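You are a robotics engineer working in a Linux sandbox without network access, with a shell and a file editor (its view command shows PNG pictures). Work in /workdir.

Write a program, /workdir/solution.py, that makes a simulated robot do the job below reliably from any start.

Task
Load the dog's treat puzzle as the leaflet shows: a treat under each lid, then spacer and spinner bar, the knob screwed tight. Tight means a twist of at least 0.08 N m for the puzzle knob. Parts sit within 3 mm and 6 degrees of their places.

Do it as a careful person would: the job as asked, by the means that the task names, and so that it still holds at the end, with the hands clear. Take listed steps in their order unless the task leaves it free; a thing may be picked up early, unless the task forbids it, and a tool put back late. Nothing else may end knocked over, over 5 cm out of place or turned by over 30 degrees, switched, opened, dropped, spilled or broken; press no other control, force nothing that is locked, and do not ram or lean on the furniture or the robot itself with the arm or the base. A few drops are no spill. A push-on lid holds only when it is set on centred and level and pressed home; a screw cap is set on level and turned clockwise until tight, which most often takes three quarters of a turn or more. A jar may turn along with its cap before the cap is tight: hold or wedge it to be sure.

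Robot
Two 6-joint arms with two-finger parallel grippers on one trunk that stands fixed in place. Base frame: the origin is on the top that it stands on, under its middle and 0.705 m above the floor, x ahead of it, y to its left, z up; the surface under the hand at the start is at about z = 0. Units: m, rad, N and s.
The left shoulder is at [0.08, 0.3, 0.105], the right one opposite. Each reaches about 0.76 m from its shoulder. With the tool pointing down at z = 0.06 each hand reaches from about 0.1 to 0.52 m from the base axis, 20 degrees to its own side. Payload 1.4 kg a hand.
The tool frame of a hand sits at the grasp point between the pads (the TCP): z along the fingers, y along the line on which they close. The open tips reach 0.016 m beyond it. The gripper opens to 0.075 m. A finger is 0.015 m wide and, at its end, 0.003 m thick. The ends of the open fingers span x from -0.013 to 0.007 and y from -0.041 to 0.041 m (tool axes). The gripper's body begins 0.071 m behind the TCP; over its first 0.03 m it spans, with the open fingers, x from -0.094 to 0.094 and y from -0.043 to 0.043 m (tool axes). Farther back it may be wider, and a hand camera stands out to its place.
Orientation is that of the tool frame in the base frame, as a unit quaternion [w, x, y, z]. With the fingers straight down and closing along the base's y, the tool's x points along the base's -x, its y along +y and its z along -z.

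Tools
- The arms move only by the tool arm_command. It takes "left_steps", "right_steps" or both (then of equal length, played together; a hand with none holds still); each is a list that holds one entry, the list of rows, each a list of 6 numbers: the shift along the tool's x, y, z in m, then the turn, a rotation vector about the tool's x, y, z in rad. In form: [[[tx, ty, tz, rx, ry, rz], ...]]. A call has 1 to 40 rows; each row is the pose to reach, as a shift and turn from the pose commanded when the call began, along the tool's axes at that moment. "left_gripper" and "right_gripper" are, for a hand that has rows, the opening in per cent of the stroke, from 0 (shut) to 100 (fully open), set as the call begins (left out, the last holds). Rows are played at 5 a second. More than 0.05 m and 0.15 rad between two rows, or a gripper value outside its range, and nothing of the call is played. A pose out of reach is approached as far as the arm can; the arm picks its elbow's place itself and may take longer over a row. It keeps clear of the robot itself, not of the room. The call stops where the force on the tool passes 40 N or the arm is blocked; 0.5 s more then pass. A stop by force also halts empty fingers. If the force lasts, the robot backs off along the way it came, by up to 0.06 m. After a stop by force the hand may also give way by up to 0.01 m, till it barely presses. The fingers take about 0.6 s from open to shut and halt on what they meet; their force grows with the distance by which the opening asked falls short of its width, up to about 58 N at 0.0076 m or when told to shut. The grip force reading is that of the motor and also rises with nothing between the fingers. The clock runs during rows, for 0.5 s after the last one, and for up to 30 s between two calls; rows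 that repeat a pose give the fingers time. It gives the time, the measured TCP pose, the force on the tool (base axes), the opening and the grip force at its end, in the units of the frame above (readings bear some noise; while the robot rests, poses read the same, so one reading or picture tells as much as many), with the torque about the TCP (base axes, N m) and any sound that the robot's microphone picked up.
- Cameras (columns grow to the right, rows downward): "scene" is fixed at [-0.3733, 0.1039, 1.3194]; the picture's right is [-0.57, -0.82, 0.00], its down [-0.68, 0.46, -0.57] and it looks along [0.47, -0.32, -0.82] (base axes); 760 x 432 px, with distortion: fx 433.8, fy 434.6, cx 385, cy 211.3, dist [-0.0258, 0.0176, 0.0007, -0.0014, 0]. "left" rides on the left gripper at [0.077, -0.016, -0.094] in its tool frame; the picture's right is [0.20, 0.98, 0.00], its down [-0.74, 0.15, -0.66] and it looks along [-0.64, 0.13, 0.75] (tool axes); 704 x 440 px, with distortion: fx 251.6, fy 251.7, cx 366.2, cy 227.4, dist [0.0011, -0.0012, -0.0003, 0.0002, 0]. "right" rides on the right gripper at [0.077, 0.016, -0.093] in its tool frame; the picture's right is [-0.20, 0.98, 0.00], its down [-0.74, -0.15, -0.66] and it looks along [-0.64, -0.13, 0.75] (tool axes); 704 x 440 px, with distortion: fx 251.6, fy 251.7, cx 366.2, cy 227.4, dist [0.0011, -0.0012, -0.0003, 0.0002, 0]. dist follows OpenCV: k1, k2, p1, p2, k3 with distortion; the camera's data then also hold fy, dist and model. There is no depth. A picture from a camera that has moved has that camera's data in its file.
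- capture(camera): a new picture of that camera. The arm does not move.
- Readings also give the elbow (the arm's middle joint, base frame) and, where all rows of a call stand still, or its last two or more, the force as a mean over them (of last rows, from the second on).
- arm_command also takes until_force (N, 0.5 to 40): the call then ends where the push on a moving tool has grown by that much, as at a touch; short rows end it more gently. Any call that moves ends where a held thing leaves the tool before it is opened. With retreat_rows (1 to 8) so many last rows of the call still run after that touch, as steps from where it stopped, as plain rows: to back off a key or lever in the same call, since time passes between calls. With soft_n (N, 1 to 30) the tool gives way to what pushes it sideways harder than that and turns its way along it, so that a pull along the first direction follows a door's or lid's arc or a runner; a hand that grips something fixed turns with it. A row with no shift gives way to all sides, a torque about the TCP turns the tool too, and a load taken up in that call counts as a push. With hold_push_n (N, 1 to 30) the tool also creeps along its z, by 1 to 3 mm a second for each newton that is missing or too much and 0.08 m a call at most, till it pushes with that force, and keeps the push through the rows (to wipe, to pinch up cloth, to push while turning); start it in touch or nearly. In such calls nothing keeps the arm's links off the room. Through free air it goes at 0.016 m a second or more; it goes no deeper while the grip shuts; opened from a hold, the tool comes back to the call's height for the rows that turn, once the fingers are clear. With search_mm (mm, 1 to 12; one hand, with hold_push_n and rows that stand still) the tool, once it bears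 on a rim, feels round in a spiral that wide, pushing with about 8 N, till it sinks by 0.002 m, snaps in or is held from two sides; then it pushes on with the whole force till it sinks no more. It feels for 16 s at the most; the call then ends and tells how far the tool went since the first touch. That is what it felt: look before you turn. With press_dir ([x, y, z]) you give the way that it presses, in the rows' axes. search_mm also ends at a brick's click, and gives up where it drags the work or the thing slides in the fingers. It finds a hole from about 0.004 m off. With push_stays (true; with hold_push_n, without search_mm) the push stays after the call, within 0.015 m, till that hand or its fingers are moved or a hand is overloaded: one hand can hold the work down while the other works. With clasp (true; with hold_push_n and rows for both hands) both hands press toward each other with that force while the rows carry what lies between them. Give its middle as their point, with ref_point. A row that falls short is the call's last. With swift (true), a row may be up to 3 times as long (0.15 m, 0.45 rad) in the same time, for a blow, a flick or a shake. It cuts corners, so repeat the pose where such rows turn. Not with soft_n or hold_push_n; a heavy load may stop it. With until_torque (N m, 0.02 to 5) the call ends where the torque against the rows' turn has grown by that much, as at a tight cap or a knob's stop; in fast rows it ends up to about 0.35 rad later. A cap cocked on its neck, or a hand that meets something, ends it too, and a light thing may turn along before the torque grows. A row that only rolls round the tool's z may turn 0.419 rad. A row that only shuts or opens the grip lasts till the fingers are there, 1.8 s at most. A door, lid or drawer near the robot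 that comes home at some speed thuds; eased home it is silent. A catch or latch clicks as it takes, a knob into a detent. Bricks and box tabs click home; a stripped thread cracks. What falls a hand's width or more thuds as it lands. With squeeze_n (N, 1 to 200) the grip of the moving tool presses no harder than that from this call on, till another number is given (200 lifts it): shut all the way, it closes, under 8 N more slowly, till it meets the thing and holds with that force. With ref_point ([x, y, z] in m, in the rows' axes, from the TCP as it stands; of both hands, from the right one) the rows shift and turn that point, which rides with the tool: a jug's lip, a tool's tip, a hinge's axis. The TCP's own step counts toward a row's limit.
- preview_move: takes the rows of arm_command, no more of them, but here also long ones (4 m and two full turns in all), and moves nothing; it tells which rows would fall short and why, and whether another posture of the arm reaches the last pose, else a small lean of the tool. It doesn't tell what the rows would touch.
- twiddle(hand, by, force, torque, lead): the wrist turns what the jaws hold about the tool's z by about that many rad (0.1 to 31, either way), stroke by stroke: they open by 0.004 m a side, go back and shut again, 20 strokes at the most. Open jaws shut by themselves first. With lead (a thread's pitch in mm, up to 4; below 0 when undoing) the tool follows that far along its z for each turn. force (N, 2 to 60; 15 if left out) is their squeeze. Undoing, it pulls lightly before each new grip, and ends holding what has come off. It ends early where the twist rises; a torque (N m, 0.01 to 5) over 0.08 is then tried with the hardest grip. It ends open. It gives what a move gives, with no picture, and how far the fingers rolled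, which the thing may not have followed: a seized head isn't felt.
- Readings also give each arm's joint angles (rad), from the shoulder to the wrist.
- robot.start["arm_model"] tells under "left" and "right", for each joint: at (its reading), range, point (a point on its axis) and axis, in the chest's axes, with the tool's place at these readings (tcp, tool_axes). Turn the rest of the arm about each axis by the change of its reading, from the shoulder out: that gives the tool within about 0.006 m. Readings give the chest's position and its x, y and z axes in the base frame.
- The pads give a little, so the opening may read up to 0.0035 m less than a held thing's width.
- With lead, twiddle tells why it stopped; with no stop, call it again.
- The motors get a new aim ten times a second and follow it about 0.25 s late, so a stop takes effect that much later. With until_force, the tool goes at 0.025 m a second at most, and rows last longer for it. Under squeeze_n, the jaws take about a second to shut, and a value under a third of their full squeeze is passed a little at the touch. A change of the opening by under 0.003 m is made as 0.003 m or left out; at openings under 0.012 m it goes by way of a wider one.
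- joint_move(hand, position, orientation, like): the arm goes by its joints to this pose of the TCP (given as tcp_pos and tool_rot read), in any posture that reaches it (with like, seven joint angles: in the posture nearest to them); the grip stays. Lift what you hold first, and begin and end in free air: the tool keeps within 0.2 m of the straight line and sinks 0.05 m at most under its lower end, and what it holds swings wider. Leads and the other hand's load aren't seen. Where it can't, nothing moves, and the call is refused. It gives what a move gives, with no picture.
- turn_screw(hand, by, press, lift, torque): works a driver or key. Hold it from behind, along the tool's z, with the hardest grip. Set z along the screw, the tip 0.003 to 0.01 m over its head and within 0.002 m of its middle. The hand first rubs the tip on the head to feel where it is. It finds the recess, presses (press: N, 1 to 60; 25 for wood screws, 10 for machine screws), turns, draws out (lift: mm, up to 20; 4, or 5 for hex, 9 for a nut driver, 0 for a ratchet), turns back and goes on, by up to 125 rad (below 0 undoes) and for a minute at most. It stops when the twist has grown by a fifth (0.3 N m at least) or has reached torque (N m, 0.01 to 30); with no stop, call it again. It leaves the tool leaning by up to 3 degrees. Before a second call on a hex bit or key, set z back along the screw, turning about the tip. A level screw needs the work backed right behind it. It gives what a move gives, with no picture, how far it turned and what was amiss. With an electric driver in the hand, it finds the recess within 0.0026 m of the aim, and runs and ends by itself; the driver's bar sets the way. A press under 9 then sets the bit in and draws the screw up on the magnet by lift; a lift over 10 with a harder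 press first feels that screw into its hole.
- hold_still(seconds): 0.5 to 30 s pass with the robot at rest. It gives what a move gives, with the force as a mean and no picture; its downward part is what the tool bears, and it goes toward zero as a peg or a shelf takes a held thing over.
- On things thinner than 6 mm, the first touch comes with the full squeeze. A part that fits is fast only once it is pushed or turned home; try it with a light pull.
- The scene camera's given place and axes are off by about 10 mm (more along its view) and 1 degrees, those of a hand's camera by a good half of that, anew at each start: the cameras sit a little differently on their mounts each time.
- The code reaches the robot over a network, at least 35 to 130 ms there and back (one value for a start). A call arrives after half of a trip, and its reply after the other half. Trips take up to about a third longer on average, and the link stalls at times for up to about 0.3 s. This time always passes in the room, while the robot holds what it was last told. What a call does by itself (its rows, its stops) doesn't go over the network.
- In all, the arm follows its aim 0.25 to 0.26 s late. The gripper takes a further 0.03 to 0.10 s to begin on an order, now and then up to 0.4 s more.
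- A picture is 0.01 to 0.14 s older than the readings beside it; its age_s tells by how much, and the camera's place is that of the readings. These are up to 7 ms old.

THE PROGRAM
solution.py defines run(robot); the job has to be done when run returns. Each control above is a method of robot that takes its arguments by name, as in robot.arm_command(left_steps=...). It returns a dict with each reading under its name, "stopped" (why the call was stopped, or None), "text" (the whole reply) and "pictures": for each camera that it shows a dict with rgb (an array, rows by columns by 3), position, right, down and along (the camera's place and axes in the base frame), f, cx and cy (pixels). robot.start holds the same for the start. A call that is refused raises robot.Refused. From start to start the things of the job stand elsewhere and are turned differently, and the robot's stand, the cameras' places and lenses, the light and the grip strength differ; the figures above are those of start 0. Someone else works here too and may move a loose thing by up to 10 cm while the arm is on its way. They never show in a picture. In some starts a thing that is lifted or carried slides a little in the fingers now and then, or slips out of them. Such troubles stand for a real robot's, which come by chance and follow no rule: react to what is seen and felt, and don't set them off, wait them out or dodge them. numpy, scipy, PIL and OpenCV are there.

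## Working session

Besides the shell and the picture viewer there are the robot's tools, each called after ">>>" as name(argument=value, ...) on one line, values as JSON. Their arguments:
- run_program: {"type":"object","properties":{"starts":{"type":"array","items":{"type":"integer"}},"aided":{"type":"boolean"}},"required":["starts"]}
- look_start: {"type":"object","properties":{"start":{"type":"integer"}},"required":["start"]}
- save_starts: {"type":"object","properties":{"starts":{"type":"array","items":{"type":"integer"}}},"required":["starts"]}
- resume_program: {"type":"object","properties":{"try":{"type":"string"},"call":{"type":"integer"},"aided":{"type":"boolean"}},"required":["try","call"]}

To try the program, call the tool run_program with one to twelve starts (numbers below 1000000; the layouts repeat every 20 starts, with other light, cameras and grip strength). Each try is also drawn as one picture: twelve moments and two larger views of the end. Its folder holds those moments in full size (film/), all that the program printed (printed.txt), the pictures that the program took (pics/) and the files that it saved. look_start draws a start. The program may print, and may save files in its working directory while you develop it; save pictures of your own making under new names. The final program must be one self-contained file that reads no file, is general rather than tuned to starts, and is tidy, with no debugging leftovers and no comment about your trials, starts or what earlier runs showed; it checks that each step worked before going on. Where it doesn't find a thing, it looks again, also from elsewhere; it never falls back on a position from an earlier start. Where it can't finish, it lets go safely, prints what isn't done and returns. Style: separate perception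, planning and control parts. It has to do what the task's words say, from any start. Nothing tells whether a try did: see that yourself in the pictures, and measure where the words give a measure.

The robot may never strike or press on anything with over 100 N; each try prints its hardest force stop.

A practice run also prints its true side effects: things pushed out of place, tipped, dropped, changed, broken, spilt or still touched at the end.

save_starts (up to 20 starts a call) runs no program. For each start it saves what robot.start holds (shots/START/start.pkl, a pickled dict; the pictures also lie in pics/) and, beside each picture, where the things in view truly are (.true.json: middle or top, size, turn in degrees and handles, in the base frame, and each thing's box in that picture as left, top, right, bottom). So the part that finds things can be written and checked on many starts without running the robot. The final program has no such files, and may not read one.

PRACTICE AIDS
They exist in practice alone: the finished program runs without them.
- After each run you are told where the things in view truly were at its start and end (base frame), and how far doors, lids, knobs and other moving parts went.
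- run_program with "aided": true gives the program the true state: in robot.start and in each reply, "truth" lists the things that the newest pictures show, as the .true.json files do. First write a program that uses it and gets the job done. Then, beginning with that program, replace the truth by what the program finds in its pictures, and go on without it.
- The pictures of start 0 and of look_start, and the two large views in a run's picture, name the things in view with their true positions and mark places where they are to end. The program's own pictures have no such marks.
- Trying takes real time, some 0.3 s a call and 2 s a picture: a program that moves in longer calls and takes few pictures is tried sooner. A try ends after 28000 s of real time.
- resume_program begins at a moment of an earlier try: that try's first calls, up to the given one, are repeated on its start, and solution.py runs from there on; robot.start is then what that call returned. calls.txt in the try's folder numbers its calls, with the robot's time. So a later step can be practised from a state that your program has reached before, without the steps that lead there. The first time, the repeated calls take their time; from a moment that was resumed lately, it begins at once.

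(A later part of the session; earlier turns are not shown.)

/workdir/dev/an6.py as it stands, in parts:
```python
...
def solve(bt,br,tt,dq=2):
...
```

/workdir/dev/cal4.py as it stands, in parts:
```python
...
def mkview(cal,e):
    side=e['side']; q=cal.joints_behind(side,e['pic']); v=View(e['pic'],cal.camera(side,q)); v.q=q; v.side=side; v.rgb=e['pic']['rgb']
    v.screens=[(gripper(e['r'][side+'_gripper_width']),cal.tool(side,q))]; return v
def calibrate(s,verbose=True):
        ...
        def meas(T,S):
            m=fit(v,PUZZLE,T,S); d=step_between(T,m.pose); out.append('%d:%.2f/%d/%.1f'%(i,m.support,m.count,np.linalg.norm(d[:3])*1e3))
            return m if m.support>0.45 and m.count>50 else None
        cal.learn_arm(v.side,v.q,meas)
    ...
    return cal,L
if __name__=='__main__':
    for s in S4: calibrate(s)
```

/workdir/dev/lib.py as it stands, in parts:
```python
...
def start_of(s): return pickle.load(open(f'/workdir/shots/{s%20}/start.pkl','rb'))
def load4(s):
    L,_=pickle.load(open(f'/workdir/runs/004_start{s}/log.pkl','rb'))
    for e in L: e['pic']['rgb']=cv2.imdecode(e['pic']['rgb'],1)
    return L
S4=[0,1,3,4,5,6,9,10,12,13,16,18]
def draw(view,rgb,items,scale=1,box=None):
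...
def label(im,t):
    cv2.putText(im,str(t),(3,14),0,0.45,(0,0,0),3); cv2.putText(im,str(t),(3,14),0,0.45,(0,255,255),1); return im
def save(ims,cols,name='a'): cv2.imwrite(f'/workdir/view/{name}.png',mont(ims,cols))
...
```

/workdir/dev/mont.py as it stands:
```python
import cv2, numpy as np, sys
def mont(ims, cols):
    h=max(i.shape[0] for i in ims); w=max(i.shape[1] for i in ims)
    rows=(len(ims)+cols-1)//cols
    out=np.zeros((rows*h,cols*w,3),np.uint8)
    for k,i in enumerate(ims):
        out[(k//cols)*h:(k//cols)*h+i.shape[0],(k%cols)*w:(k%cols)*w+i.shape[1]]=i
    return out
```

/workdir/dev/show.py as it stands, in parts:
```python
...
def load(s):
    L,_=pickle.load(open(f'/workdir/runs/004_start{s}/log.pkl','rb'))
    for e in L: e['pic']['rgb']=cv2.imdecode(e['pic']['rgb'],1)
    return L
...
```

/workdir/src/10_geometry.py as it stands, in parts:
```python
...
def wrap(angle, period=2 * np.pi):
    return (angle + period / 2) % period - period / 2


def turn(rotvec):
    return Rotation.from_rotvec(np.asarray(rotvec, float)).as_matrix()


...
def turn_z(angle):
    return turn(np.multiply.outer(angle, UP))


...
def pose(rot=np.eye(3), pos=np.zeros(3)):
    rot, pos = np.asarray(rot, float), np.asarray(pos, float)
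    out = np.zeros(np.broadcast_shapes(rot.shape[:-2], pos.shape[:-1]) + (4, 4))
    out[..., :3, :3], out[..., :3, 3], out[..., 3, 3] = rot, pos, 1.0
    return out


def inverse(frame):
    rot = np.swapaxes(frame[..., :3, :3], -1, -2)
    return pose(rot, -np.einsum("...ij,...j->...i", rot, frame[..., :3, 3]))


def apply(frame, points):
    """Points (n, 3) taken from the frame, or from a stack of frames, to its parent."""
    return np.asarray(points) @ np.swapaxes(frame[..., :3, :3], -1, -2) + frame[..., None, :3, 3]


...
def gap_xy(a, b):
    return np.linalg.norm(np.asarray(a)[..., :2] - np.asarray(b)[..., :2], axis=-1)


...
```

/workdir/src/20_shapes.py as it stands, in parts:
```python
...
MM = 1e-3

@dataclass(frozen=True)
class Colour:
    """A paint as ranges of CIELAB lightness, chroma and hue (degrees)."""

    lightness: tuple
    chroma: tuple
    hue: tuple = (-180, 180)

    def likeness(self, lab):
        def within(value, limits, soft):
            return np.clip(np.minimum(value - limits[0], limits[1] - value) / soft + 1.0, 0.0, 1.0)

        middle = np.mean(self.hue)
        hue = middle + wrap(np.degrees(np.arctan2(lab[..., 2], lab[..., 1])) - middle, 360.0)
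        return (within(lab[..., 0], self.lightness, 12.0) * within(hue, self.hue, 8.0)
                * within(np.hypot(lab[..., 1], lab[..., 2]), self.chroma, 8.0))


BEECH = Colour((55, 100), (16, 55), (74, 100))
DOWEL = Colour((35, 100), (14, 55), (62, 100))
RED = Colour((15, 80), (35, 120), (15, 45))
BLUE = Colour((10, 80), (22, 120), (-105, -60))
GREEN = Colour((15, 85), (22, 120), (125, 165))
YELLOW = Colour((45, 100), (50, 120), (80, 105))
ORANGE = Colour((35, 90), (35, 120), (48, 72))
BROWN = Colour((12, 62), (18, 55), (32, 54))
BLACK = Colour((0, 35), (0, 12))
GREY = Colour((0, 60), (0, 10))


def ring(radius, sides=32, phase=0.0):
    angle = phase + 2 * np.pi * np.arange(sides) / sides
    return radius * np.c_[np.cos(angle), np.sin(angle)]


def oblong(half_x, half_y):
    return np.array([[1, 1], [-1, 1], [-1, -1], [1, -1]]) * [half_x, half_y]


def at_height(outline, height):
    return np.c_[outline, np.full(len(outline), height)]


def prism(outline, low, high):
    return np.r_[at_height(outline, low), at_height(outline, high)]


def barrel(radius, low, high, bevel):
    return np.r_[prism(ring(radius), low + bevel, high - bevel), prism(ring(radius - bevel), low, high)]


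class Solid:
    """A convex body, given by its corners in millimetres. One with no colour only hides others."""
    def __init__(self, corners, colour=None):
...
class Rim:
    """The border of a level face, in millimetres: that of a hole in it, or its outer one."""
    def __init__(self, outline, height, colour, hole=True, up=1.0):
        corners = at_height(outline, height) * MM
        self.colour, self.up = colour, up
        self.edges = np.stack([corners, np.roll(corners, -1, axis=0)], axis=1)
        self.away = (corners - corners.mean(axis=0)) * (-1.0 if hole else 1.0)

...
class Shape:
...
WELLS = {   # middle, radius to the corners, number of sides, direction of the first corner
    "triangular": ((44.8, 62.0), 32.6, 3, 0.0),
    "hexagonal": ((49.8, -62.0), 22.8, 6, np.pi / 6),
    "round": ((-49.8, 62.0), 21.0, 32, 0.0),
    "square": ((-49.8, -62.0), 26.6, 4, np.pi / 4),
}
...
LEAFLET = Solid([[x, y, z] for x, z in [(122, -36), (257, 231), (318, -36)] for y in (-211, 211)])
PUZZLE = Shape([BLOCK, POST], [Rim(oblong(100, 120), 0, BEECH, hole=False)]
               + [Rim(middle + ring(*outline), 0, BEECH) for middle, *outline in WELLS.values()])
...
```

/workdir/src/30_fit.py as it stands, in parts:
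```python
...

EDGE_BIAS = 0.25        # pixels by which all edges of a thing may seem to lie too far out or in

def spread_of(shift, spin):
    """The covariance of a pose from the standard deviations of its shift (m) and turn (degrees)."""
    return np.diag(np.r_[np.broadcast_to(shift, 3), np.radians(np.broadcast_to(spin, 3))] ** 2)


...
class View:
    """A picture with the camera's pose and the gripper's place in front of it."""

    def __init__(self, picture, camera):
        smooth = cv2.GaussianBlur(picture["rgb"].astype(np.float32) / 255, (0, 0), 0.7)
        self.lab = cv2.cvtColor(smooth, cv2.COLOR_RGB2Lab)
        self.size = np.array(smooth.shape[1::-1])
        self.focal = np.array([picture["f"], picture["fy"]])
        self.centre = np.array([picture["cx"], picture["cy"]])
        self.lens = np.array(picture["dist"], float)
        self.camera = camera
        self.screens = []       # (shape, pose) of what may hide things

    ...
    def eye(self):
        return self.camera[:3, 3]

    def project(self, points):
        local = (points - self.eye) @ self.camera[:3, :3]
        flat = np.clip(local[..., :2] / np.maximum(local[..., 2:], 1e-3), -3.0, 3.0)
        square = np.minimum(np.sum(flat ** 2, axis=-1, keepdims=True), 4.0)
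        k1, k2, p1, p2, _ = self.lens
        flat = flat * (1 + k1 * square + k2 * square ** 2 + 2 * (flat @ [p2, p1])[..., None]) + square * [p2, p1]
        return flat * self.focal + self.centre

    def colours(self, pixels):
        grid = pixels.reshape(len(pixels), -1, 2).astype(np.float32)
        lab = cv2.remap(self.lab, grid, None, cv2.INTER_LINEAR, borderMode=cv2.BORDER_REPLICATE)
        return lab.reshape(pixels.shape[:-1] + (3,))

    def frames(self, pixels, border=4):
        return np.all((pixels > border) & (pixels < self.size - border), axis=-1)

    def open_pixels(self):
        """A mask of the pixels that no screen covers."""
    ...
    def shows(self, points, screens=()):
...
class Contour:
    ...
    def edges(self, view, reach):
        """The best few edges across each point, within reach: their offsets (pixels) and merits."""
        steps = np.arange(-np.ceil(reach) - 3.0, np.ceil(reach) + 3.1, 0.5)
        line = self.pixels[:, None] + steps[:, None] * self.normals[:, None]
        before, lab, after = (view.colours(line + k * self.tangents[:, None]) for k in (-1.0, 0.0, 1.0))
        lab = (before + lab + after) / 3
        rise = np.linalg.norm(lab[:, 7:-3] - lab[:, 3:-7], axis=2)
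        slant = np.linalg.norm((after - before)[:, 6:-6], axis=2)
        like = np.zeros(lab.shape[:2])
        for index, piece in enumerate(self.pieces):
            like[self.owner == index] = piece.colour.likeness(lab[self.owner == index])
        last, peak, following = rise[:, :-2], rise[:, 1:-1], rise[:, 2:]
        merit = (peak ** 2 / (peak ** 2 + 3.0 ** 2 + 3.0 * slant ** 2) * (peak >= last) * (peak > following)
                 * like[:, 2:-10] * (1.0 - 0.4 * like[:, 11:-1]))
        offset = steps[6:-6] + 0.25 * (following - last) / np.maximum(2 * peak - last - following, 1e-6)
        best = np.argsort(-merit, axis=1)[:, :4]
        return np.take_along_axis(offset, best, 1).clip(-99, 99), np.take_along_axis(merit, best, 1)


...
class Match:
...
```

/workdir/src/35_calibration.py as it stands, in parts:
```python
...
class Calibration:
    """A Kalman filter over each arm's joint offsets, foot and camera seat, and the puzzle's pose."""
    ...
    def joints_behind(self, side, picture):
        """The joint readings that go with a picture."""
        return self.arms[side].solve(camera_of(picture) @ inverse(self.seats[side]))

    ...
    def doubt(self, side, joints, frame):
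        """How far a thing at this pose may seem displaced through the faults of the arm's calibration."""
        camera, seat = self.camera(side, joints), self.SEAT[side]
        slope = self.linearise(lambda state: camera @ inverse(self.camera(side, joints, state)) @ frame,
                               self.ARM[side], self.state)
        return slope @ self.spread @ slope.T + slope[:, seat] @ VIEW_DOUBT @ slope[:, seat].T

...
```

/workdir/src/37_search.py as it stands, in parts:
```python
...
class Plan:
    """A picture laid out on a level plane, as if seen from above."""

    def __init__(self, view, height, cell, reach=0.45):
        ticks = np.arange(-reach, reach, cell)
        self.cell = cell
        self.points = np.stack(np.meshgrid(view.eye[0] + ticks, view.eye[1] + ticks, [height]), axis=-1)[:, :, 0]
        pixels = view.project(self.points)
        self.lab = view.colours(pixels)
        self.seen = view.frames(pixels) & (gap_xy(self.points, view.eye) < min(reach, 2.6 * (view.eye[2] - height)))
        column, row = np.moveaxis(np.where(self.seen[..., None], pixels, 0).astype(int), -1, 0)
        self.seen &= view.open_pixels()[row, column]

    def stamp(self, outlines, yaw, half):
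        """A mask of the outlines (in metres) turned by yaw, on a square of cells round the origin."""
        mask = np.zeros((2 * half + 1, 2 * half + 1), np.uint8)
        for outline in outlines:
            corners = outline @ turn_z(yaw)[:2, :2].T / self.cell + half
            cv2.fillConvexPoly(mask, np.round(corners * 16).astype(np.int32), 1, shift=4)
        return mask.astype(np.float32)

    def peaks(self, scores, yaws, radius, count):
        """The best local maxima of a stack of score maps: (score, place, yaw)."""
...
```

```bash
cd /workdir/dev && python3 - <<'E'
from cal4 import *
for s in [3,18,16,0]:
    L=load4(s); cal=Calibration(start_of(s))
    for i in ([1,2,3,4] if s!=18 else [7,8,9]):
        e=L[i]; side=e['side']; q=cal.joints_behind(side,e['pic']); k=cal.arms[side]
        print(s,i,e['pic']['age_s'],(q-np.array(e['r'][side+'_joint angles'])[k.JOINTS])*1e3,'lag',(k.solve(e['cmd'])-q)*1e3)
np.set_printoptions(precision=6); print(e['pic']['position'],e['pic']['right'])
E
```

```text
3 1 0.042 [ 3.97  0.78  0.02 -1.35  2.45  1.24] lag [ 6.22 -7.95  9.93 13.47  9.34 12.75]
3 2 0.052 [ 0.08 -0.83  1.96  0.68  1.16  0.53] lag [14.03  4.67  1.    6.43 16.63 29.46]
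3 3 0.051 [-0.82  0.67  1.18  1.13 -1.52 -1.34] lag [  1.21   2.81  13.32   5.58 -17.69   4.32]
3 4 0.042 [ 1.15  0.6   1.25  0.5  -0.88 -0.13] lag [-16.96  -6.11   4.25  10.21 -13.33 -27.88]
18 7 0.107 [ 1.4  -1.87  1.09 -0.3   2.89 10.44] lag [15.23 -2.55  6.86 12.67 16.11 19.94]
18 8 0.128 [-4.78 -1.12 -0.36  1.   -0.56 -4.92] lag [22.34  0.7  -5.7   2.37 21.55 35.3 ]
18 9 0.128 [-2.42 -0.1  -0.77  0.81 -2.83 -3.52] lag [ 10.23   3.93  13.72   7.09 -16.36  13.93]
16 1 0.049 [ 4.43  0.71 -3.83  0.53  3.13  7.89] lag [ 5.6  -8.82  6.7  11.61 15.59 10.96]
16 2 0.037 [ 0.39  4.45 -3.82  1.37  0.49  4.32] lag [ 9.57 -0.55 -0.31  5.77 22.23 18.53]
16 3 0.024 [-2.18  2.07 -2.36  0.89 -4.78  1.28] lag [ 5.42 -0.57 12.8   9.86 -7.42  1.56]
16 4 0.028 [-3.54 -0.41 -1.54 -1.77  0.09 -4.71] lag [-14.42  -7.09   6.98  10.52 -12.3  -25.45]
0 1 0.081 [ 1.5   1.56 -2.67  1.71  2.57  1.3 ] lag [  8.99   2.97  -5.94  -0.73  -0.64 -10.04]
0 2 0.063 [ 5.24  2.55 -1.98  1.75  3.04  1.85] lag [ -1.81  -0.02  -4.63   3.23  -5.11 -15.59]
0 3 0.082 [ 1.03  2.48 -1.88 -0.25 -1.16  2.44] lag [-0.36  2.4  13.21  7.72  0.97 -9.16]
0 4 0.091 [0.77 0.34 0.18 0.54 0.9  0.75] lag [-0.29  1.54  6.15  6.93 -3.1  11.53]
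[ 0.1321 -0.3043  0.2309] [0.4397 0.8981 0.0065]
```

```bash
cd /workdir/dev && python3 - <<'E'
from lib import *
for s in S4:
    _,F=pickle.load(open(f'/workdir/runs/004_start{s}/log.pkl','rb'))
    for side in ['right']:
        G=[f for f in F if f['side']==side and f['mode']<2]
        lag=np.array([(f['cmd']-f['q1']) for f in G])*1e3; sg=np.array([np.sign(f['goal']-f['q']) for f in G]); mv=np.array([abs(f['q1']-f['q']) for f in G])*1e3>3
        print(s,side[0],'D',np.array([np.median((lag*sg)[mv[:,j],j]) if mv[:,j].any() else np.nan for j in range(6)]).round(0),'err',[np.round(np.sqrt(np.mean([np.sum((np.array(f['p1'])-f['pg'])**2) for f in F if f['side']==side and f['mode']==m]))*1e3,1).item() for m in range(4)],'lag0',(F[0]['lag']*1e3).round(0))
E
cat ../runs/004_start3/calls.txt | head -12 | cut -c1-200
```

```text
0 r D [ 4. 15. 11. 10.  6.  6.] err [1.7, 1.4, 1.1, 1.7] lag0 [  2.  19. -18.   7.  -1. -10.]
1 r D [ 3. 13.  7.  4.  7.  6.] err [2.7, 2.6, 2.4, 2.0] lag0 [ -0.  11. -10.   1.   3.  10.]
3 r D [ 6. 13. 10.  8.  8. 10.] err [1.8, 1.7, 1.9, 1.4] lag0 [14. 14. -7. -5.  6. 30.]
4 r D [ 4. 17. 11. 11.  5.  5.] err [2.1, 1.9, 1.5, 1.3] lag0 [  1.  13. -14.  -7.   2.   3.]
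5 r D [ 5. 13.  8.  7.  6.  6.] err [2.2, 2.1, 1.3, 1.3] lag0 [  3.  15. -15.   8.   1. -15.]
6 r D [ 3. 14. 10. 10.  5.  7.] err [1.3, 1.3, 1.5, 1.6] lag0 [  2.  15. -15.  -4.   1.  12.]
9 r D [ 4. 11. 11. 10.  6.  7.] err [2.1, 1.4, 1.8, 2.4] lag0 [  3.  15. -15.  -2.   5.   9.]
10 r D [ 4. 14. 11.  9.  5.  9.] err [1.8, 1.2, 1.9, 1.5] lag0 [ -2.  12. -12.   4.   1. -10.]
12 r D [ 4. 12. 11. 12.  4.  5.] err [1.6, 1.6, 1.4, 2.1] lag0 [ -0.  11.  -8.   1.   1. -12.]
13 r D [ 4. 13.  9.  7.  5.  6.] err [1.4, 1.8, 1.2, 1.6] lag0 [  3.  14. -15.  -2.   7.  17.]
16 r D [ 3. 15.  8. 10.  5.  7.] err [2.1, 1.8, 1.3, 1.6] lag0 [  4.  11.  -9. -10.   6.  12.]
18 r D [ 6. 12.  9.  7.  5.  8.] err [1.5, 1.6, 1.3, 1.7] lag0 [ 1.  7. -2. -1.  1. -0.]
1 1.1 s joint_move
2 2.0 s joint_move
3 2.0 s capture
4 3.4 s joint_move
5 3.5 s capture
6 4.9 s joint_move
7 4.9 s capture
8 6.0 s joint_move
9 6.0 s capture
10 7.5 s joint_move
11 7.5 s capture
12 9.0 s joint_move
```

```bash
cd /workdir && cat >> src/20_shapes.py <<'E'


@dataclass(eq=False)
class Kind:
    """A kind of part. Its frame lies in its middle, with z up along its axis; lengths are in metres."""

    name: str
    shape: Shape
    paint: tuple                # its usual CIELAB colour
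    patch: np.ndarray           # the outline that it roughly covers in a picture laid out from above
    turns: int                  # in how many positions round its axis it looks the same; 0 for all
    width: float                # across the place where it is gripped
    hold: float                 # the height of that place in its frame
    depth: float                # how far beyond the TCP the pads take that place
    squeeze: float = 25.0
    flats: int = 0              # from how many sides flat faces can be gripped; 0 for a round grip
    topple: float = 10.0        # degrees of tilt from which it surely falls back on its base

    @property
    def foot(self):
        return -self.shape.corners[:, 2].min()


def lid(name, colour, paint, flange):
    _, radius, sides, phase = WELLS[name]
    plug = radius - 1.7 / np.cos(np.pi / sides)
    shape = Shape([Solid(prism(ring(flange, sides, phase), -8.5, -4.5), colour),
                   Solid(prism(ring(plug, sides, phase), -17.5, -8), colour),
                   Solid(np.r_[prism(ring(9), -4.5, 16), at_height(ring(7.5), 17.5)], DOWEL)])
    return Kind(name + " lid", shape, paint, ring(26 * MM), sides % 32, 18 * MM, 6.5 * MM, 7.5 * MM)


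def bores(radius, height, colour):
    return [Rim(ring(radius), height, colour), Rim(ring(radius), -height, colour, up=-1.0)]


LIDS = {"triangular": lid("triangular", YELLOW, (78, -3, 68), 41.0),
        "hexagonal": lid("hexagonal", GREEN, (55, -42, 26), 27.5),
        "round": lid("round", RED, (48, 52, 30), 25.0),
        "square": lid("square", BLUE, (42, 12, -48), 32.5)}
TREAT = Kind("treat",
             Shape([Solid(np.r_[prism(oblong(9.5, 6.5), -6, 6), prism(oblong(6.5, 9.5), -6, 6),
                                prism(oblong(6.5, 6.5), -9, 9)], BROWN)]),
             (36, 27, 25), ring(12 * MM), 4, 19 * MM, 3 * MM, 11.5 * MM, squeeze=4.5, flats=4, topple=20.0)
SPACER = Kind("spacer", Shape([Solid(barrel(12, -18, 18, 1), DOWEL)], bores(4.5, 18, DOWEL)),
              (76, 4, 34), oblong(21 * MM, 12 * MM), 0, 24 * MM, 5 * MM, 7 * MM, topple=18.0)
BAR = Kind("spinner bar", Shape([Solid(prism(oblong(85, 13), -6, 6), ORANGE)], bores(4.5, 6, ORANGE)),
           (66, 34, 58), oblong(85 * MM, 15 * MM), 2, 26 * MM, 0.0, 11.5 * MM, flats=2, topple=0.0)
KNOB = Kind("knob", Shape([Solid(barrel(14.2, -8, 8, 1), BLACK)]),
            (15, 0, 0), ring(16 * MM), 0, 28 * MM, 0.0, 11 * MM, topple=30.0)
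KINDS = [TREAT, *LIDS.values(), SPACER, BAR, KNOB]
E
cat >> dev/lib.py <<'E'
BYNAME={'dog treat':TREAT,'wooden spacer':SPACER,'spinner bar':BAR,'puzzle knob':KNOB,**{k.name:k for k in LIDS.values()}}
E
cd dev; python3 - <<'E'
s=open('cal4.py').read()
s=s.replace("m=fit(v,PUZZLE,T,S); d=","m=fit(v,PUZZLE,T,S*2+spread_of(.003,.7)); d=").replace("m.support>0.45 and m.count>50","m.support>0.6 and m.count>50")
s=s.replace("if __name__","""def views4(s):
    cal,L=calibrate(s,False); V=[]; tr={}
    for e in L:
        v=mkview(cal,e); v.screens+=[(PUZZLE,cal.puzzle),(Shape([LEAFLET]),cal.puzzle)]; V.append(v)
        for t in e['truth']:
            if t['name'] in BYNAME: tr[t['name'],tuple(np.round(t['centre'],2))]=t
    return cal,V,list(tr.values())
if __name__""")
open('cal4.py','w').write(s)
E
cat > /tmp/t.py <<'E'
import sys; sys.path.insert(0,'/workdir/dev')
from cal4 import *
C={k:[] for k in KINDS}; W=[];B=[]; ims={k:[] for k in KINDS}
for s in S4:
    cal,V,tr=views4(s)
    for t in tr:
        k=BYNAME[t['name']]; c=np.array(t['centre'])
        for v in V:
            if not v.shows(c[None]+ring(.02,6)@np.eye(3)[:2]).all() or np.linalg.norm(c-v.eye)>.42: continue
            uv=v.project(c[None])[0]; r=int(0.035/np.linalg.norm(c-v.eye)*250); crop=cv2.getRectSubPix(v.rgb,(2*r,2*r),tuple(uv.astype(float))); ims[k].append(cv2.resize(crop[...,::-1],(70,70)))
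            lab=cv2.getRectSubPix(v.lab,(2*r,2*r),tuple(uv.astype(float))).reshape(-1,3); d=np.linalg.norm((lab-k.paint)*[.4,1,1],axis=1); n=int(len(d)*(0.05 if k in(TREAT,KNOB,SPACER) else 0.15)); C[k].append(lab[np.argsort(d)[:n]].mean(0))
for k in KINDS:
    c=np.array(C[k]); h=np.degrees(np.arctan2(c[:,2],c[:,1])); ch=np.hypot(c[:,1],c[:,2]); q=[0,10,50,90,100]
    print(k.name,len(c),np.median(c,0),'L',np.percentile(c[:,0],q).round(),'C',np.percentile(ch,q).round(),'h',np.percentile(h,q).round())
save([i for k in KINDS for i in (ims[k][::max(1,len(ims[k])//20)]+[ims[k][0]*0]*20)[:20]],20)
E
python3 /tmp/t.py
```

```text
treat 105 [42.64 22.13 25.33] L [33. 39. 43. 46. 48.] C [22. 30. 34. 35. 37.] h [45. 47. 49. 51. 53.]
triangular lid 20 [82.31 -3.49 60.04] L [73. 76. 82. 90. 93.] C [55. 56. 60. 64. 65.] h [ 89.  91.  94.  97. 100.]
hexagonal lid 27 [ 62.2  -38.8   27.51] L [51. 53. 62. 69. 73.] C [29. 41. 47. 50. 52.] h [140. 141. 145. 147. 147.]
round lid 27 [49.21 45.47 29.25] L [40. 44. 49. 54. 57.] C [45. 48. 55. 58. 61.] h [29. 30. 32. 34. 35.]
square lid 17 [ 47.07   8.42 -42.71] L [42. 43. 47. 52. 57.] C [37. 39. 44. 47. 49.] h [-81. -80. -79. -77. -76.]
spacer 23 [76.05  5.74 32.71] L [60. 70. 76. 82. 83.] C [24. 30. 33. 35. 38.] h [73. 78. 80. 81. 84.]
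spinner bar 8 [66.12 25.67 45.84] L [59. 62. 66. 67. 68.] C [46. 48. 52. 55. 56.] h [60. 60. 62. 67. 67.]
knob 5 [14.73  0.46 -1.23] L [14. 14. 15. 16. 16.] C [1. 1. 1. 2. 2.] h [-105. -105.  -72.  -66.  -66.]
```

View /workdir/view/a.png

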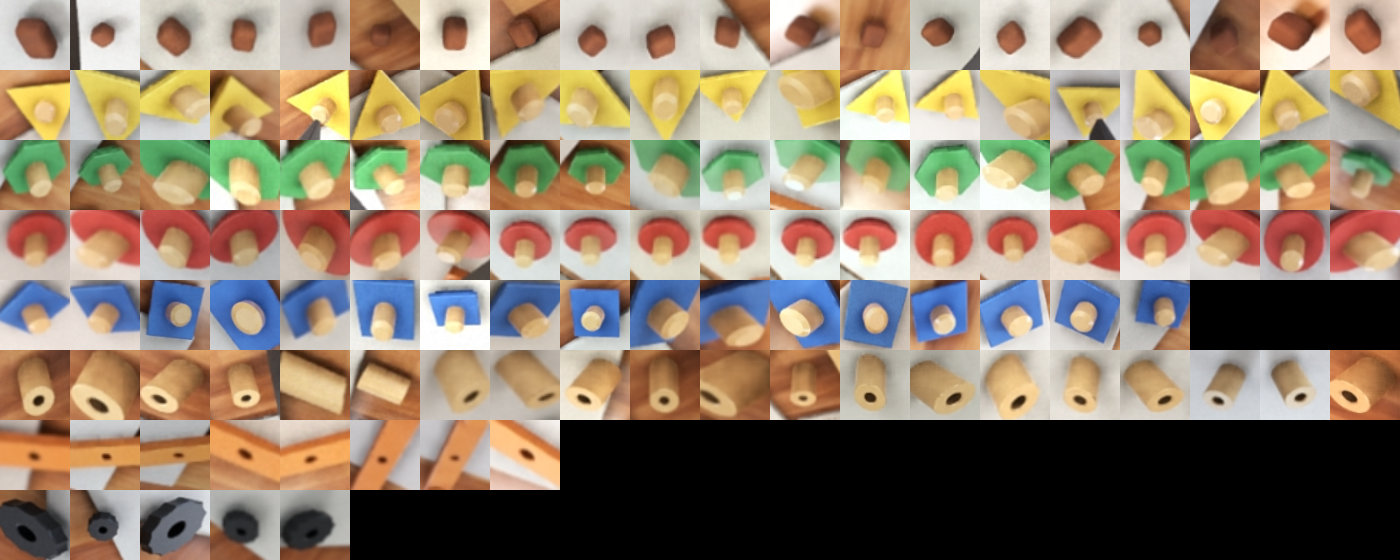

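```bash
cd /workdir && python3 - <<'E'
p='src/20_shapes.py'; s=open(p).read()
for a,b in [("(78, -3, 68)","(82, -3, 62)"),("(55, -42, 26)","(60, -40, 28)"),("(48, 52, 30)","(48, 48, 30)"),("(42, 12, -48)","(46, 9, -44)"),("(36, 27, 25)","(38, 22, 23)"),("(76, 4, 34)","(76, 4, 32)"),("(66, 34, 58)","(68, 28, 52)"),
 ("BROWN = Colour((12, 62), (18, 55), (32, 54))","BROWN = Colour((12, 58), (17, 44), (34, 54))"),("BLACK = Colour((0, 35), (0, 12))","BLACK = Colour((0, 45), (0, 9))"),("YELLOW = Colour((45, 100), (50, 120), (80, 105))","YELLOW = Colour((45, 100), (46, 120), (85, 108))"),("DOWEL = Colour((35, 100), (14, 55), (62, 100))","DOWEL = Colour((35, 100), (14, 44), (68, 100))")]:
    assert a in s; s=s.replace(a,b)
open(p,'w').write(s)
E
cat >> src/37_search.py <<'E'


def guess_parts(plan, kind, count):
    """Patches of the kind's size and colour that stand out from what is round them: (place, yaw)."""
    distance = np.linalg.norm((plan.lab - kind.paint) * [0.5, 1.0, 1.0], axis=-1)
    near = (plan.seen / (1.0 + (distance / 14.0) ** 2)).astype(np.float32)
    like = (plan.seen * kind.shape.solids[0].colour.likeness(plan.lab)).astype(np.float32)
    radii = np.linalg.norm(kind.patch, axis=1)
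    yaws = [0.0] if len(kind.patch) > 4 else np.arange(0.0, np.pi - 0.01, min(0.4, 0.012 / radii[0]))
    half, scores = int((radii[0] + 0.016) / plan.cell), []
    for yaw in yaws:
        inner = plan.stamp([kind.patch], yaw, half)
        outer = cv2.dilate(inner, cv2.getStructuringElement(cv2.MORPH_ELLIPSE, (9, 9)))
        inner, outer = inner / inner.sum(), outer / outer.sum()
        mean, square, rise, fill = (cv2.filter2D(image, -1, stamp) for image, stamp in
                                    [(near, outer), (near ** 2, outer), (near, inner - outer), (like, inner)])
        usual = np.sqrt((np.maximum(square - mean ** 2, 0.0) + 0.002) * (inner.max() / outer.max() - 1.0))
        scores.append((rise / usual - 0.3) * (fill > 0.3))
    return [(place, yaw) for _, place, yaw in plan.peaks(np.array(scores), yaws, 0.014, count)]


def postures(kind, yaw):
    """Ways in which a part may lie whose patch points along yaw, each with the doubt in its angles."""
    if kind is BAR:
        return [(turn_z(yaw), [5.0, 5.0, 5.0])]
    if kind is SPACER:
        return [(np.eye(3), [3.0, 3.0, 1.0]), (turn_z(yaw) @ turn([0.0, np.pi / 2, 0.0]), [10.0, 10.0, 20.0])]
    if kind is KNOB:
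        tipped = [turn_z(k * np.pi / 2) @ turn([0.0, 0.75, 0.0]) for k in range(4)]
        return [(rot, [15.0, 15.0, 25.0]) for rot in [np.eye(3)] + tipped]
    yaws = np.arange(0.0, 360.0 / kind.turns, 30.0) if kind.turns else [0.0]
    return [(turn_z(np.radians(angle)), [13.0, 13.0, 12.0]) for angle in yaws]


def fit_part(view, kind, place, doubt, ways):
    """The best match of a part near this place, whose covariance is doubt, over the given postures."""
    matches = []
    for rot, angles in ways:
        spread = spread_of(0.0, angles)
        spread[:3, :3] = doubt
        matches.append(fit(view, kind.shape, pose(rot, place), spread))
    return max(matches, key=lambda match: match.support)
E
cat > /tmp/t.py <<'E'
import sys; sys.path.insert(0,'/workdir/dev')
from cal4 import *
R={k:dict(tp=[],fp=[],miss=0) for k in KINDS}; ims=[]; T=[0,0,0]
def crop(v,k,m,t):
    uv=v.project(m.pose[None,:3,3])[0]; r=min(150,int(max(0.035,np.ptp(k.shape.corners,axis=0).max()*.7)/np.linalg.norm(m.pose[:3,3]-v.eye)*250)); sc=70/r
    return label(cv2.resize(draw(v,v.rgb,[(k.shape,m.pose)],min(sc,3),(uv[0]-r,uv[1]-r,2*r,2*r)),(140,140)),t)
for s in S4:
    cal,V,tr=views4(s)
    for i,v in enumerate(V):
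        t0=time.time(); plan=Plan(v,0.018,3*MM); loc=apply(inverse(cal.puzzle),plan.points.reshape(-1,3)).reshape(plan.points.shape); plan.seen&=(abs(loc[...,1])<.6)&(abs(loc[...,0])<.32); T[2]+=1
        for k in KINDS:
            t0=time.time(); G=guess_parts(plan,k,6 if k is TREAT else 3); T[0]+=time.time()-t0; truth=[np.array(t['centre']) for t in tr if BYNAME[t['name']] is k]; got=set()
            for p,yaw in G:
                t0=time.time(); ray=p-v.eye; p=v.eye+ray*(k.foot+.0045-v.eye[2])/ray[2]; u=ray/ray[2]
                m=fit_part(v,k,p,np.outer(u,u)*.005**2+np.diag([.005,.005,.002])**2,postures(k,yaw)); T[1]+=time.time()-t0
                d=[np.linalg.norm(m.pose[:3,3]-c) for c in truth]; 
                if d and min(d)<.02:
                    R[k]['tp'].append(m.support); got.add(np.argmin(d))
                    if m.support<.55: ims.append(crop(v,k,m,'T%d/%d %.2f'%(s,i,m.support)))
                else:
                    R[k]['fp'].append(m.support)
                    if m.support>.55: ims.append(crop(v,k,m,'F%d/%d %.2f %s'%(s,i,m.support,k.name[:3])))
            for j,c in enumerate(truth):
                if j not in got and v.shows(c[None]+ring(.02,6)@np.eye(3)[:2]).all() and gap_xy(c,v.eye)<.36: R[k]['miss']+=1; ims.append(crop(v,k,Match(pose(pos=c),0),'M%d/%d'%(s,i)))
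for k in KINDS: print(k.name,len(R[k]['tp']),np.percentile(R[k]['tp'],[0,10,50]),'miss',R[k]['miss'],'fp',len(R[k]['fp']),np.sort(R[k]['fp'])[::-1][:6])
print(T,len(ims)); save(ims[:70],10)
E
python3 /tmp/t.py
```

```text
treat 120 [0.22 0.53 0.86] miss 13 fp 638 [0.65 0.57 0.51 0.5  0.49 0.45]
triangular lid 30 [0.12 0.51 0.79] miss 1 fp 6 [0.61 0.6  0.18 0.16 0.09 0.03]
hexagonal lid 38 [0.16 0.57 0.78] miss 0 fp 4 [0.17 0.06 0.05 0.01]
round lid 46 [0.04 0.52 0.72] miss 0 fp 14 [0.07 0.04 0.04 0.03 0.03 0.03]
square lid 23 [0.21 0.66 0.75] miss 0 fp 2 [0.18 0.15]
spacer 36 [0.18 0.42 0.77] miss 0 fp 351 [0.55 0.53 0.52 0.49 0.46 0.44]
spinner bar 21 [0.39 0.54 0.69] miss 2 fp 370 [0.76 0.75 0.66 0.63 0.57 0.53]
knob 25 [0.2  0.59 0.74] miss 0 fp 208 [0.89 0.85 0.84 0.83 0.82 0.82]
[89.77914524078369, 52.29348945617676, 144] 82
```

View /workdir/view/a.png

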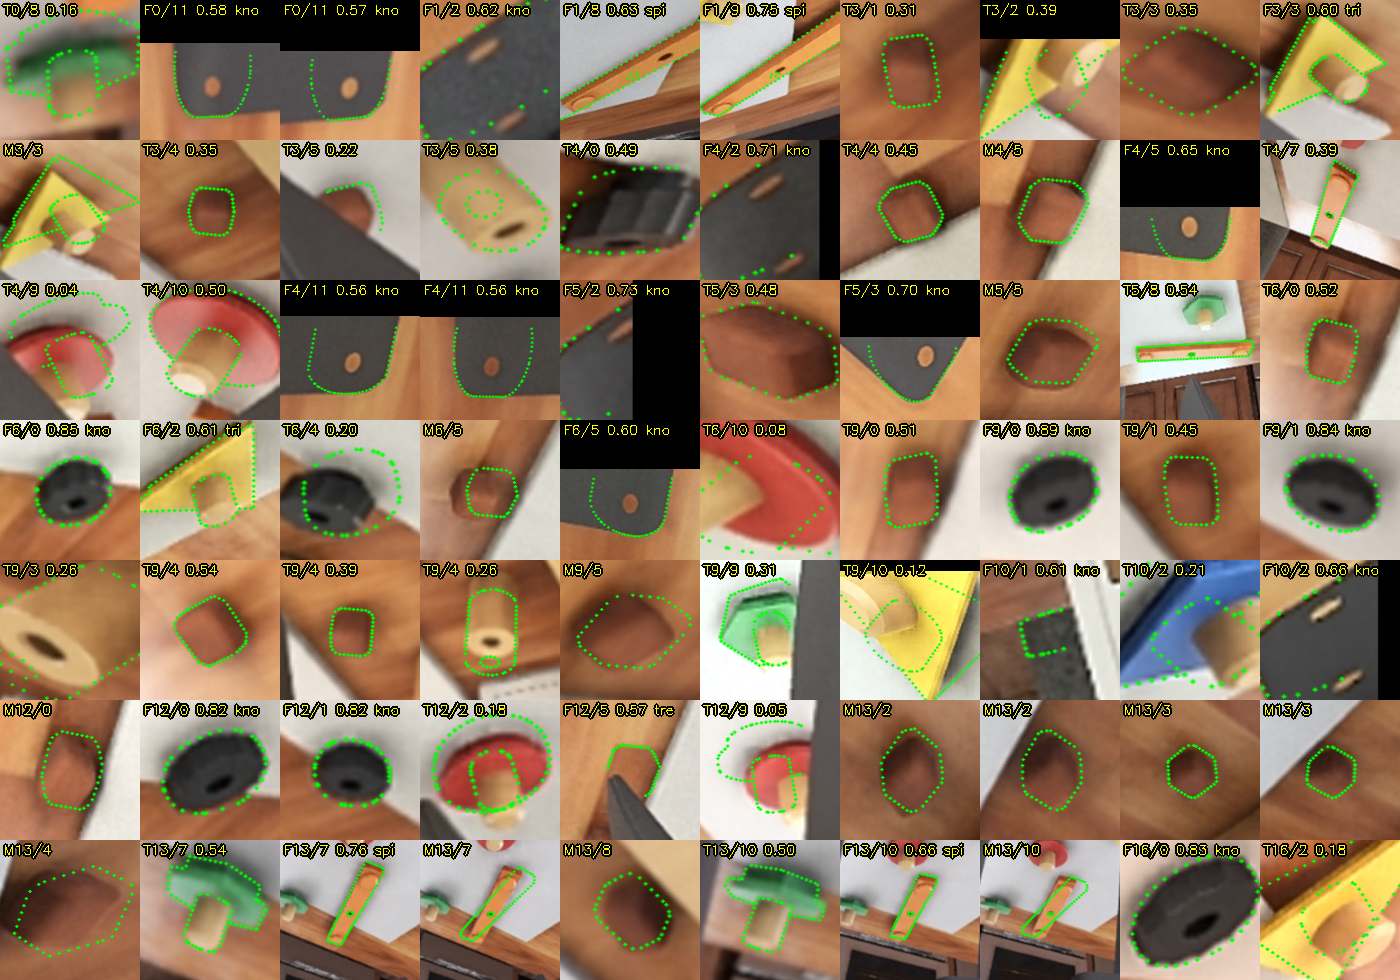

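```bash
cd /workdir/dev && cat > /tmp/t.py <<'E'
import sys; sys.path.insert(0,'/workdir/dev')
from cal4 import *
rows=[[],[],[],[]]
for s,ii in [(13,[2,3,4]),(3,[1,4]),(4,[5]),(5,[5]),(9,[5]),(12,[0])]:
    cal,V,tr=views4(s)
    for i in ii:
        v=V[i]
        for t in tr:
            c=np.array(t['centre'])
            if t['name']!='dog treat' or c[2]>.0125 or not v.shows(c[None]).all() or len(rows[0])>=10: continue
            uv=v.project(c[None])[0]; r=int(0.045/np.linalg.norm(c-v.eye)*250)
            cut=lambda im: cv2.resize(cv2.getRectSubPix(im,(2*r,2*r),tuple(uv.astype(float))),(140,140),interpolation=cv2.INTER_LINEAR)
            lab=cut(cv2.GaussianBlur(v.lab,(0,0),.8)); h=np.degrees(np.arctan2(lab[...,2],lab[...,1])); ch=np.hypot(lab[...,1],lab[...,2])
            g=lambda x,a,b: cv2.applyColorMap((np.clip((x-a)/(b-a),0,1)*255).astype(np.uint8),cv2.COLORMAP_TURBO)
            rows[0].append(label(cut(v.rgb)[...,::-1].copy(),(s,i))); rows[1].append(g(h,35,75)); rows[2].append(g(ch,15,50)); rows[3].append(g(lab[...,0],15,65))
save(sum(rows,[]),len(rows[0]))
E
python3 /tmp/t.py
```

```text
(no output)
```

View /workdir/view/a.png

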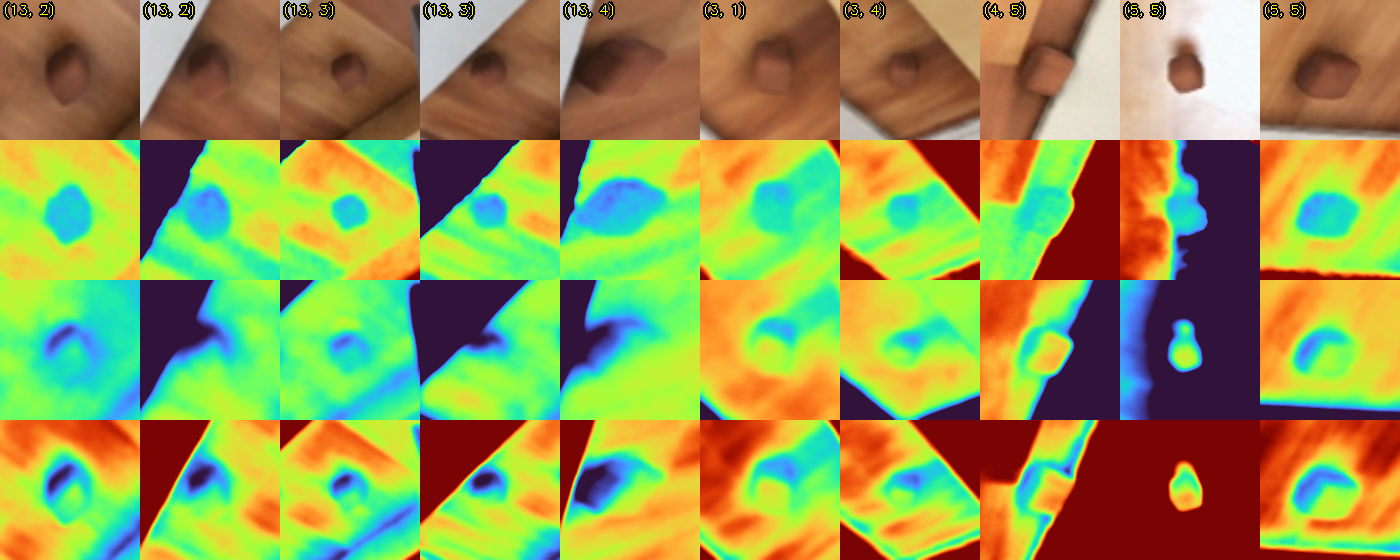

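```bash
cd /workdir && python3 - <<'E'
p='src/20_shapes.py'; s=open(p).read()
a=s.index('@dataclass(frozen=True)'); b=s.index('def ring(')
s=s[:a]+'''@dataclass(frozen=True)
class Colour:
    """A paint as ranges of lightness, saturation and hue (degrees); see View for the units."""

    lightness: tuple
    saturation: tuple
    hue: tuple = (-180, 180)

    def likeness(self, tones):
        def within(value, limits, soft):
            return np.clip(np.minimum(value - limits[0], limits[1] - value) / soft + 1.0, 0.0, 1.0)

        middle = np.mean(self.hue)
        hue = middle + wrap(np.degrees(np.arctan2(tones[..., 2], tones[..., 1])) - middle, 360.0)
        return (within(tones[..., 0], self.lightness, 12.0) * within(hue, self.hue, 7.0)
                * within(np.hypot(tones[..., 1], tones[..., 2]), self.saturation, 10.0))


BEECH = Colour((50, 100), (15, 60), (74, 100))
DOWEL = Colour((30, 100), (14, 62), (68, 100))
RED = Colour((15, 85), (30, 150), (15, 40))
BLUE = Colour((10, 85), (22, 150), (-105, -60))
GREEN = Colour((15, 90), (20, 150), (125, 165))
YELLOW = Colour((45, 100), (46, 150), (85, 108))
ORANGE = Colour((35, 90), (38, 150), (50, 72))
BROWN = Colour((8, 60), (30, 80), (34, 52))
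BLACK = Colour((0, 45), (0, 16))
GREY = Colour((0, 60), (0, 18))
WHITE = Colour((45, 100), (0, 10))
TABLE = Colour((25, 85), (25, 80), (42, 78))


'''+s[b:]
s=s.replace("    paint: tuple                # its usual CIELAB colour\n","    paint: tuple                # its usual saturation and hue\n")
for a,b in [("(82, -3, 62)","(65, 94)"),("(60, -40, 28)","(62, 145)"),("(48, 48, 30)","(85, 31)"),("(46, 9, -44)","(70, -79)"),("(38, 22, 23)","(56, 42)"),("(76, 4, 32)","(40, 82)"),("(68, 28, 52)","(70, 62)"),("(15, 0, 0)","(0, 0)")]:
    assert a in s; s=s.replace(a,b)
s=s.replace("barrel(14.2, -8, 8, 1)","prism(ring(14.5, 12), -8, 8)")
open(p,'w').write(s)
p='src/30_fit.py'; s=open(p).read()
s=s.replace('''    """A picture with the camera's pose and the gripper's place in front of it."""
''','''    """A picture with its camera's pose. Its tones are CIELAB with a and b freed of the shading."""
''').replace('''        self.lab = cv2.cvtColor(smooth, cv2.COLOR_RGB2Lab)
''','''        self.tones = cv2.cvtColor(smooth, cv2.COLOR_RGB2Lab)
        self.tones[..., 1:] *= 100.0 / (np.maximum(self.tones[..., :1], 15.0) + 16.0)
''').replace("lab = cv2.remap(self.lab,","tones = cv2.remap(self.tones,").replace("return lab.reshape","return tones.reshape")
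s=s.replace("before, lab, after","before, tones, after").replace("lab = (before + lab + after)","tones = (before + tones + after)").replace("np.linalg.norm(lab[:, 7:-3] - lab[:, 3:-7], axis=2)","np.linalg.norm((tones[:, 7:-3] - tones[:, 3:-7]) * TONE_WEIGHTS, axis=2)").replace("(after - before)[:, 6:-6], axis=2","(after - before)[:, 6:-6] * TONE_WEIGHTS, axis=2").replace("lab.shape[:2]","tones.shape[:2]").replace("likeness(lab[","likeness(tones[").replace("(1.0 - 0.4 * like","(1.0 - 0.35 * like")
s=s.replace("EDGE_BIAS = ","TONE_WEIGHTS = np.array([0.7, 1.0, 1.0])\nEDGE_BIAS = ")
open(p,'w').write(s)
p='src/37_search.py'; s=open(p).read()
a=s.index('    def __init__(self, view, height'); b=s.index('    def stamp')
s=s[:a]+'''    def __init__(self, view, height, cell, reach=0.45, allowed=None):
        ticks = np.arange(-reach, reach, cell)
        points = np.stack(np.meshgrid(view.eye[0] + ticks, view.eye[1] + ticks, [height]), axis=-1)[:, :, 0]
        pixels = view.project(points)
        seen = view.frames(pixels) & (gap_xy(points, view.eye) < min(reach, 2.6 * (view.eye[2] - height)))
        column, row = np.where(seen[..., None], pixels, 0).astype(int).transpose(2, 0, 1)
        seen &= view.open_pixels()[row, column]
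        if allowed:
            seen[seen] = allowed(points[seen])
        left, top, width, depth = cv2.boundingRect(seen.astype(np.uint8))
        window = np.s_[max(top - 8, 0):top + depth + 8, max(left - 8, 0):left + width + 8]
        self.cell, self.points, self.seen = cell, points[window], seen[window]
        self.tones = view.colours(pixels[window])

'''+s[b:]
s=s.replace("plan.lab","plan.tones")
s=s.replace('''    distance = np.linalg.norm((plan.tones - kind.paint) * [0.5, 1.0, 1.0], axis=-1)
    near = (plan.seen / (1.0 + (distance / 14.0) ** 2)).astype(np.float32)
    like = (plan.seen * kind.shape.solids[0].colour.likeness(plan.tones)).astype(np.float32)
''','''    colour, (saturation, hue) = kind.shape.solids[0].colour, kind.paint
    shade = plan.tones[..., 0] - np.clip(plan.tones[..., 0], *colour.lightness)
    tint = plan.tones[..., 1:] @ turn_z(np.radians(hue))[:2, :2] - [saturation, 0.0]
    near = plan.seen / (1.0 + (shade / 10.0) ** 2 + (tint[..., 0] / 18.0) ** 2 + (tint[..., 1] / 10.0) ** 2)
    near, like = near.astype(np.float32), (plan.seen * colour.likeness(plan.tones)).astype(np.float32)
''')
open(p,'w').write(s)
E
cat > dev/det4.py <<'E'
from cal4 import *
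R={k:dict(tp=[],fp=[],miss=0,rank=[]) for k in KINDS}; ims=[]; T=[0,0,0]
def crop(v,k,m,t):
    uv=v.project(m.pose[None,:3,3])[0]; r=min(150,int(max(0.035,np.ptp(k.shape.corners,axis=0).max()*.7)/np.linalg.norm(m.pose[:3,3]-v.eye)*250)); sc=70/r
    return label(cv2.resize(draw(v,v.rgb,[(k.shape,m.pose)],min(sc,3),(uv[0]-r,uv[1]-r,2*r,2*r)),(140,140)),t)
for s in S4:
    cal,V,tr=views4(s)
    for cam in ['scene','left','right']:
        J=json.load(open(f'/workdir/shots/{s}/pics/000_{cam}.true.json')); tr+=[t for t in (J if isinstance(J,list) else J['things']) if t['name'] in BYNAME and all(np.linalg.norm(np.subtract(t['centre'],u['centre']))>.005 for u in tr)]
    def ok(P):
        loc=apply(inverse(cal.puzzle),P); return (abs(loc[...,1])<.6)&(abs(loc[...,0])<.32)&((abs(P[:,0]-.06)>.045)|(abs(abs(P[:,1])-.3)>.11))&(gap_xy(P,[0,0])>.06)
    for i,v in enumerate(V):
        if (i<6)!=(v.side=='right'): continue
        t0=time.time(); plan=Plan(v,0.018,3*MM,allowed=ok); T[2]+=time.time()-t0
        for k in KINDS:
            t0=time.time(); G=guess_parts(plan,k,6 if k is TREAT else 3); T[0]+=time.time()-t0; truth=[np.array(t['centre']) for t in tr if BYNAME[t['name']] is k]; got=set()
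            for n,(p,yaw) in enumerate(G):
                t0=time.time(); ray=p-v.eye; p=v.eye+ray*(k.foot+.0045-v.eye[2])/ray[2]; u=ray/ray[2]; S=cal.doubt(v.side,v.q,pose(pos=p))[:3,:3]
                m=fit_part(v,k,p,np.outer(u,u)*(.005**2+S[2,2])+np.diag([.005,.005,.002])**2,postures(k,yaw)); T[1]+=time.time()-t0
                d=[np.linalg.norm(m.pose[:3,3]-c) for c in truth]; 
                if d and min(d)<(.04 if k is not TREAT else .02):
                    if np.argmin(d) in got: continue
                    R[k]['tp'].append(m.support); got.add(np.argmin(d)); R[k]['rank'].append(n)
                    if m.support<.5 and m.share>.8: ims.append(crop(v,k,m,'T%d/%d %.2f'%(s,i,m.support)))
                elif m.share>.8:
                    R[k]['fp'].append(m.support)
                    if m.support>.5: ims.append(crop(v,k,m,'F%d/%d %.2f %s'%(s,i,m.support,k.name[:3])))
            for j,c in enumerate(truth):
                if j not in got and v.shows(c[None]+ring(.02,6)@np.eye(3)[:2]).all() and gap_xy(c,v.eye)<.36: R[k]['miss']+=1; ims.append(crop(v,k,Match(pose(pos=c),0),'M%d/%d'%(s,i)))
for k in KINDS: print(k.name,len(R[k]['tp']),np.percentile(R[k]['tp'],[0,10,50]),np.bincount(R[k]['rank']),'miss',R[k]['miss'],'fp',len(R[k]['fp']),np.sort(R[k]['fp'])[::-1][:6])
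print(T,len(ims)); save(ims[:50],10)
E
cd dev; python3 det4.py
```

```text
treat 127 [0.4  0.54 0.87] [52 39 26  8  2] miss 5 fp 538 [0.89 0.88 0.88 0.87 0.87 0.86]
triangular lid 35 [0.09 0.2  0.72] [34  1] miss 0 fp 1 [0.12]
hexagonal lid 42 [0.02 0.12 0.77] [42] miss 0 fp 0 []
round lid 49 [0.01 0.05 0.67] [49] miss 0 fp 0 []
square lid 26 [0.17 0.62 0.73] [26] miss 0 fp 0 []
spacer 37 [0.19 0.45 0.73] [32  5] miss 0 fp 315 [0.52 0.47 0.46 0.45 0.44 0.44]
spinner bar 20 [0.43 0.54 0.66] [15  1  4] miss 1 fp 288 [0.59 0.54 0.53 0.53 0.51 0.5 ]
knob 32 [0.3  0.48 0.66] [32] miss 0 fp 76 [0.5  0.46 0.46 0.46 0.44 0.44]
[31.834652185440063, 49.18683671951294, 1.9032471179962158] 56
```

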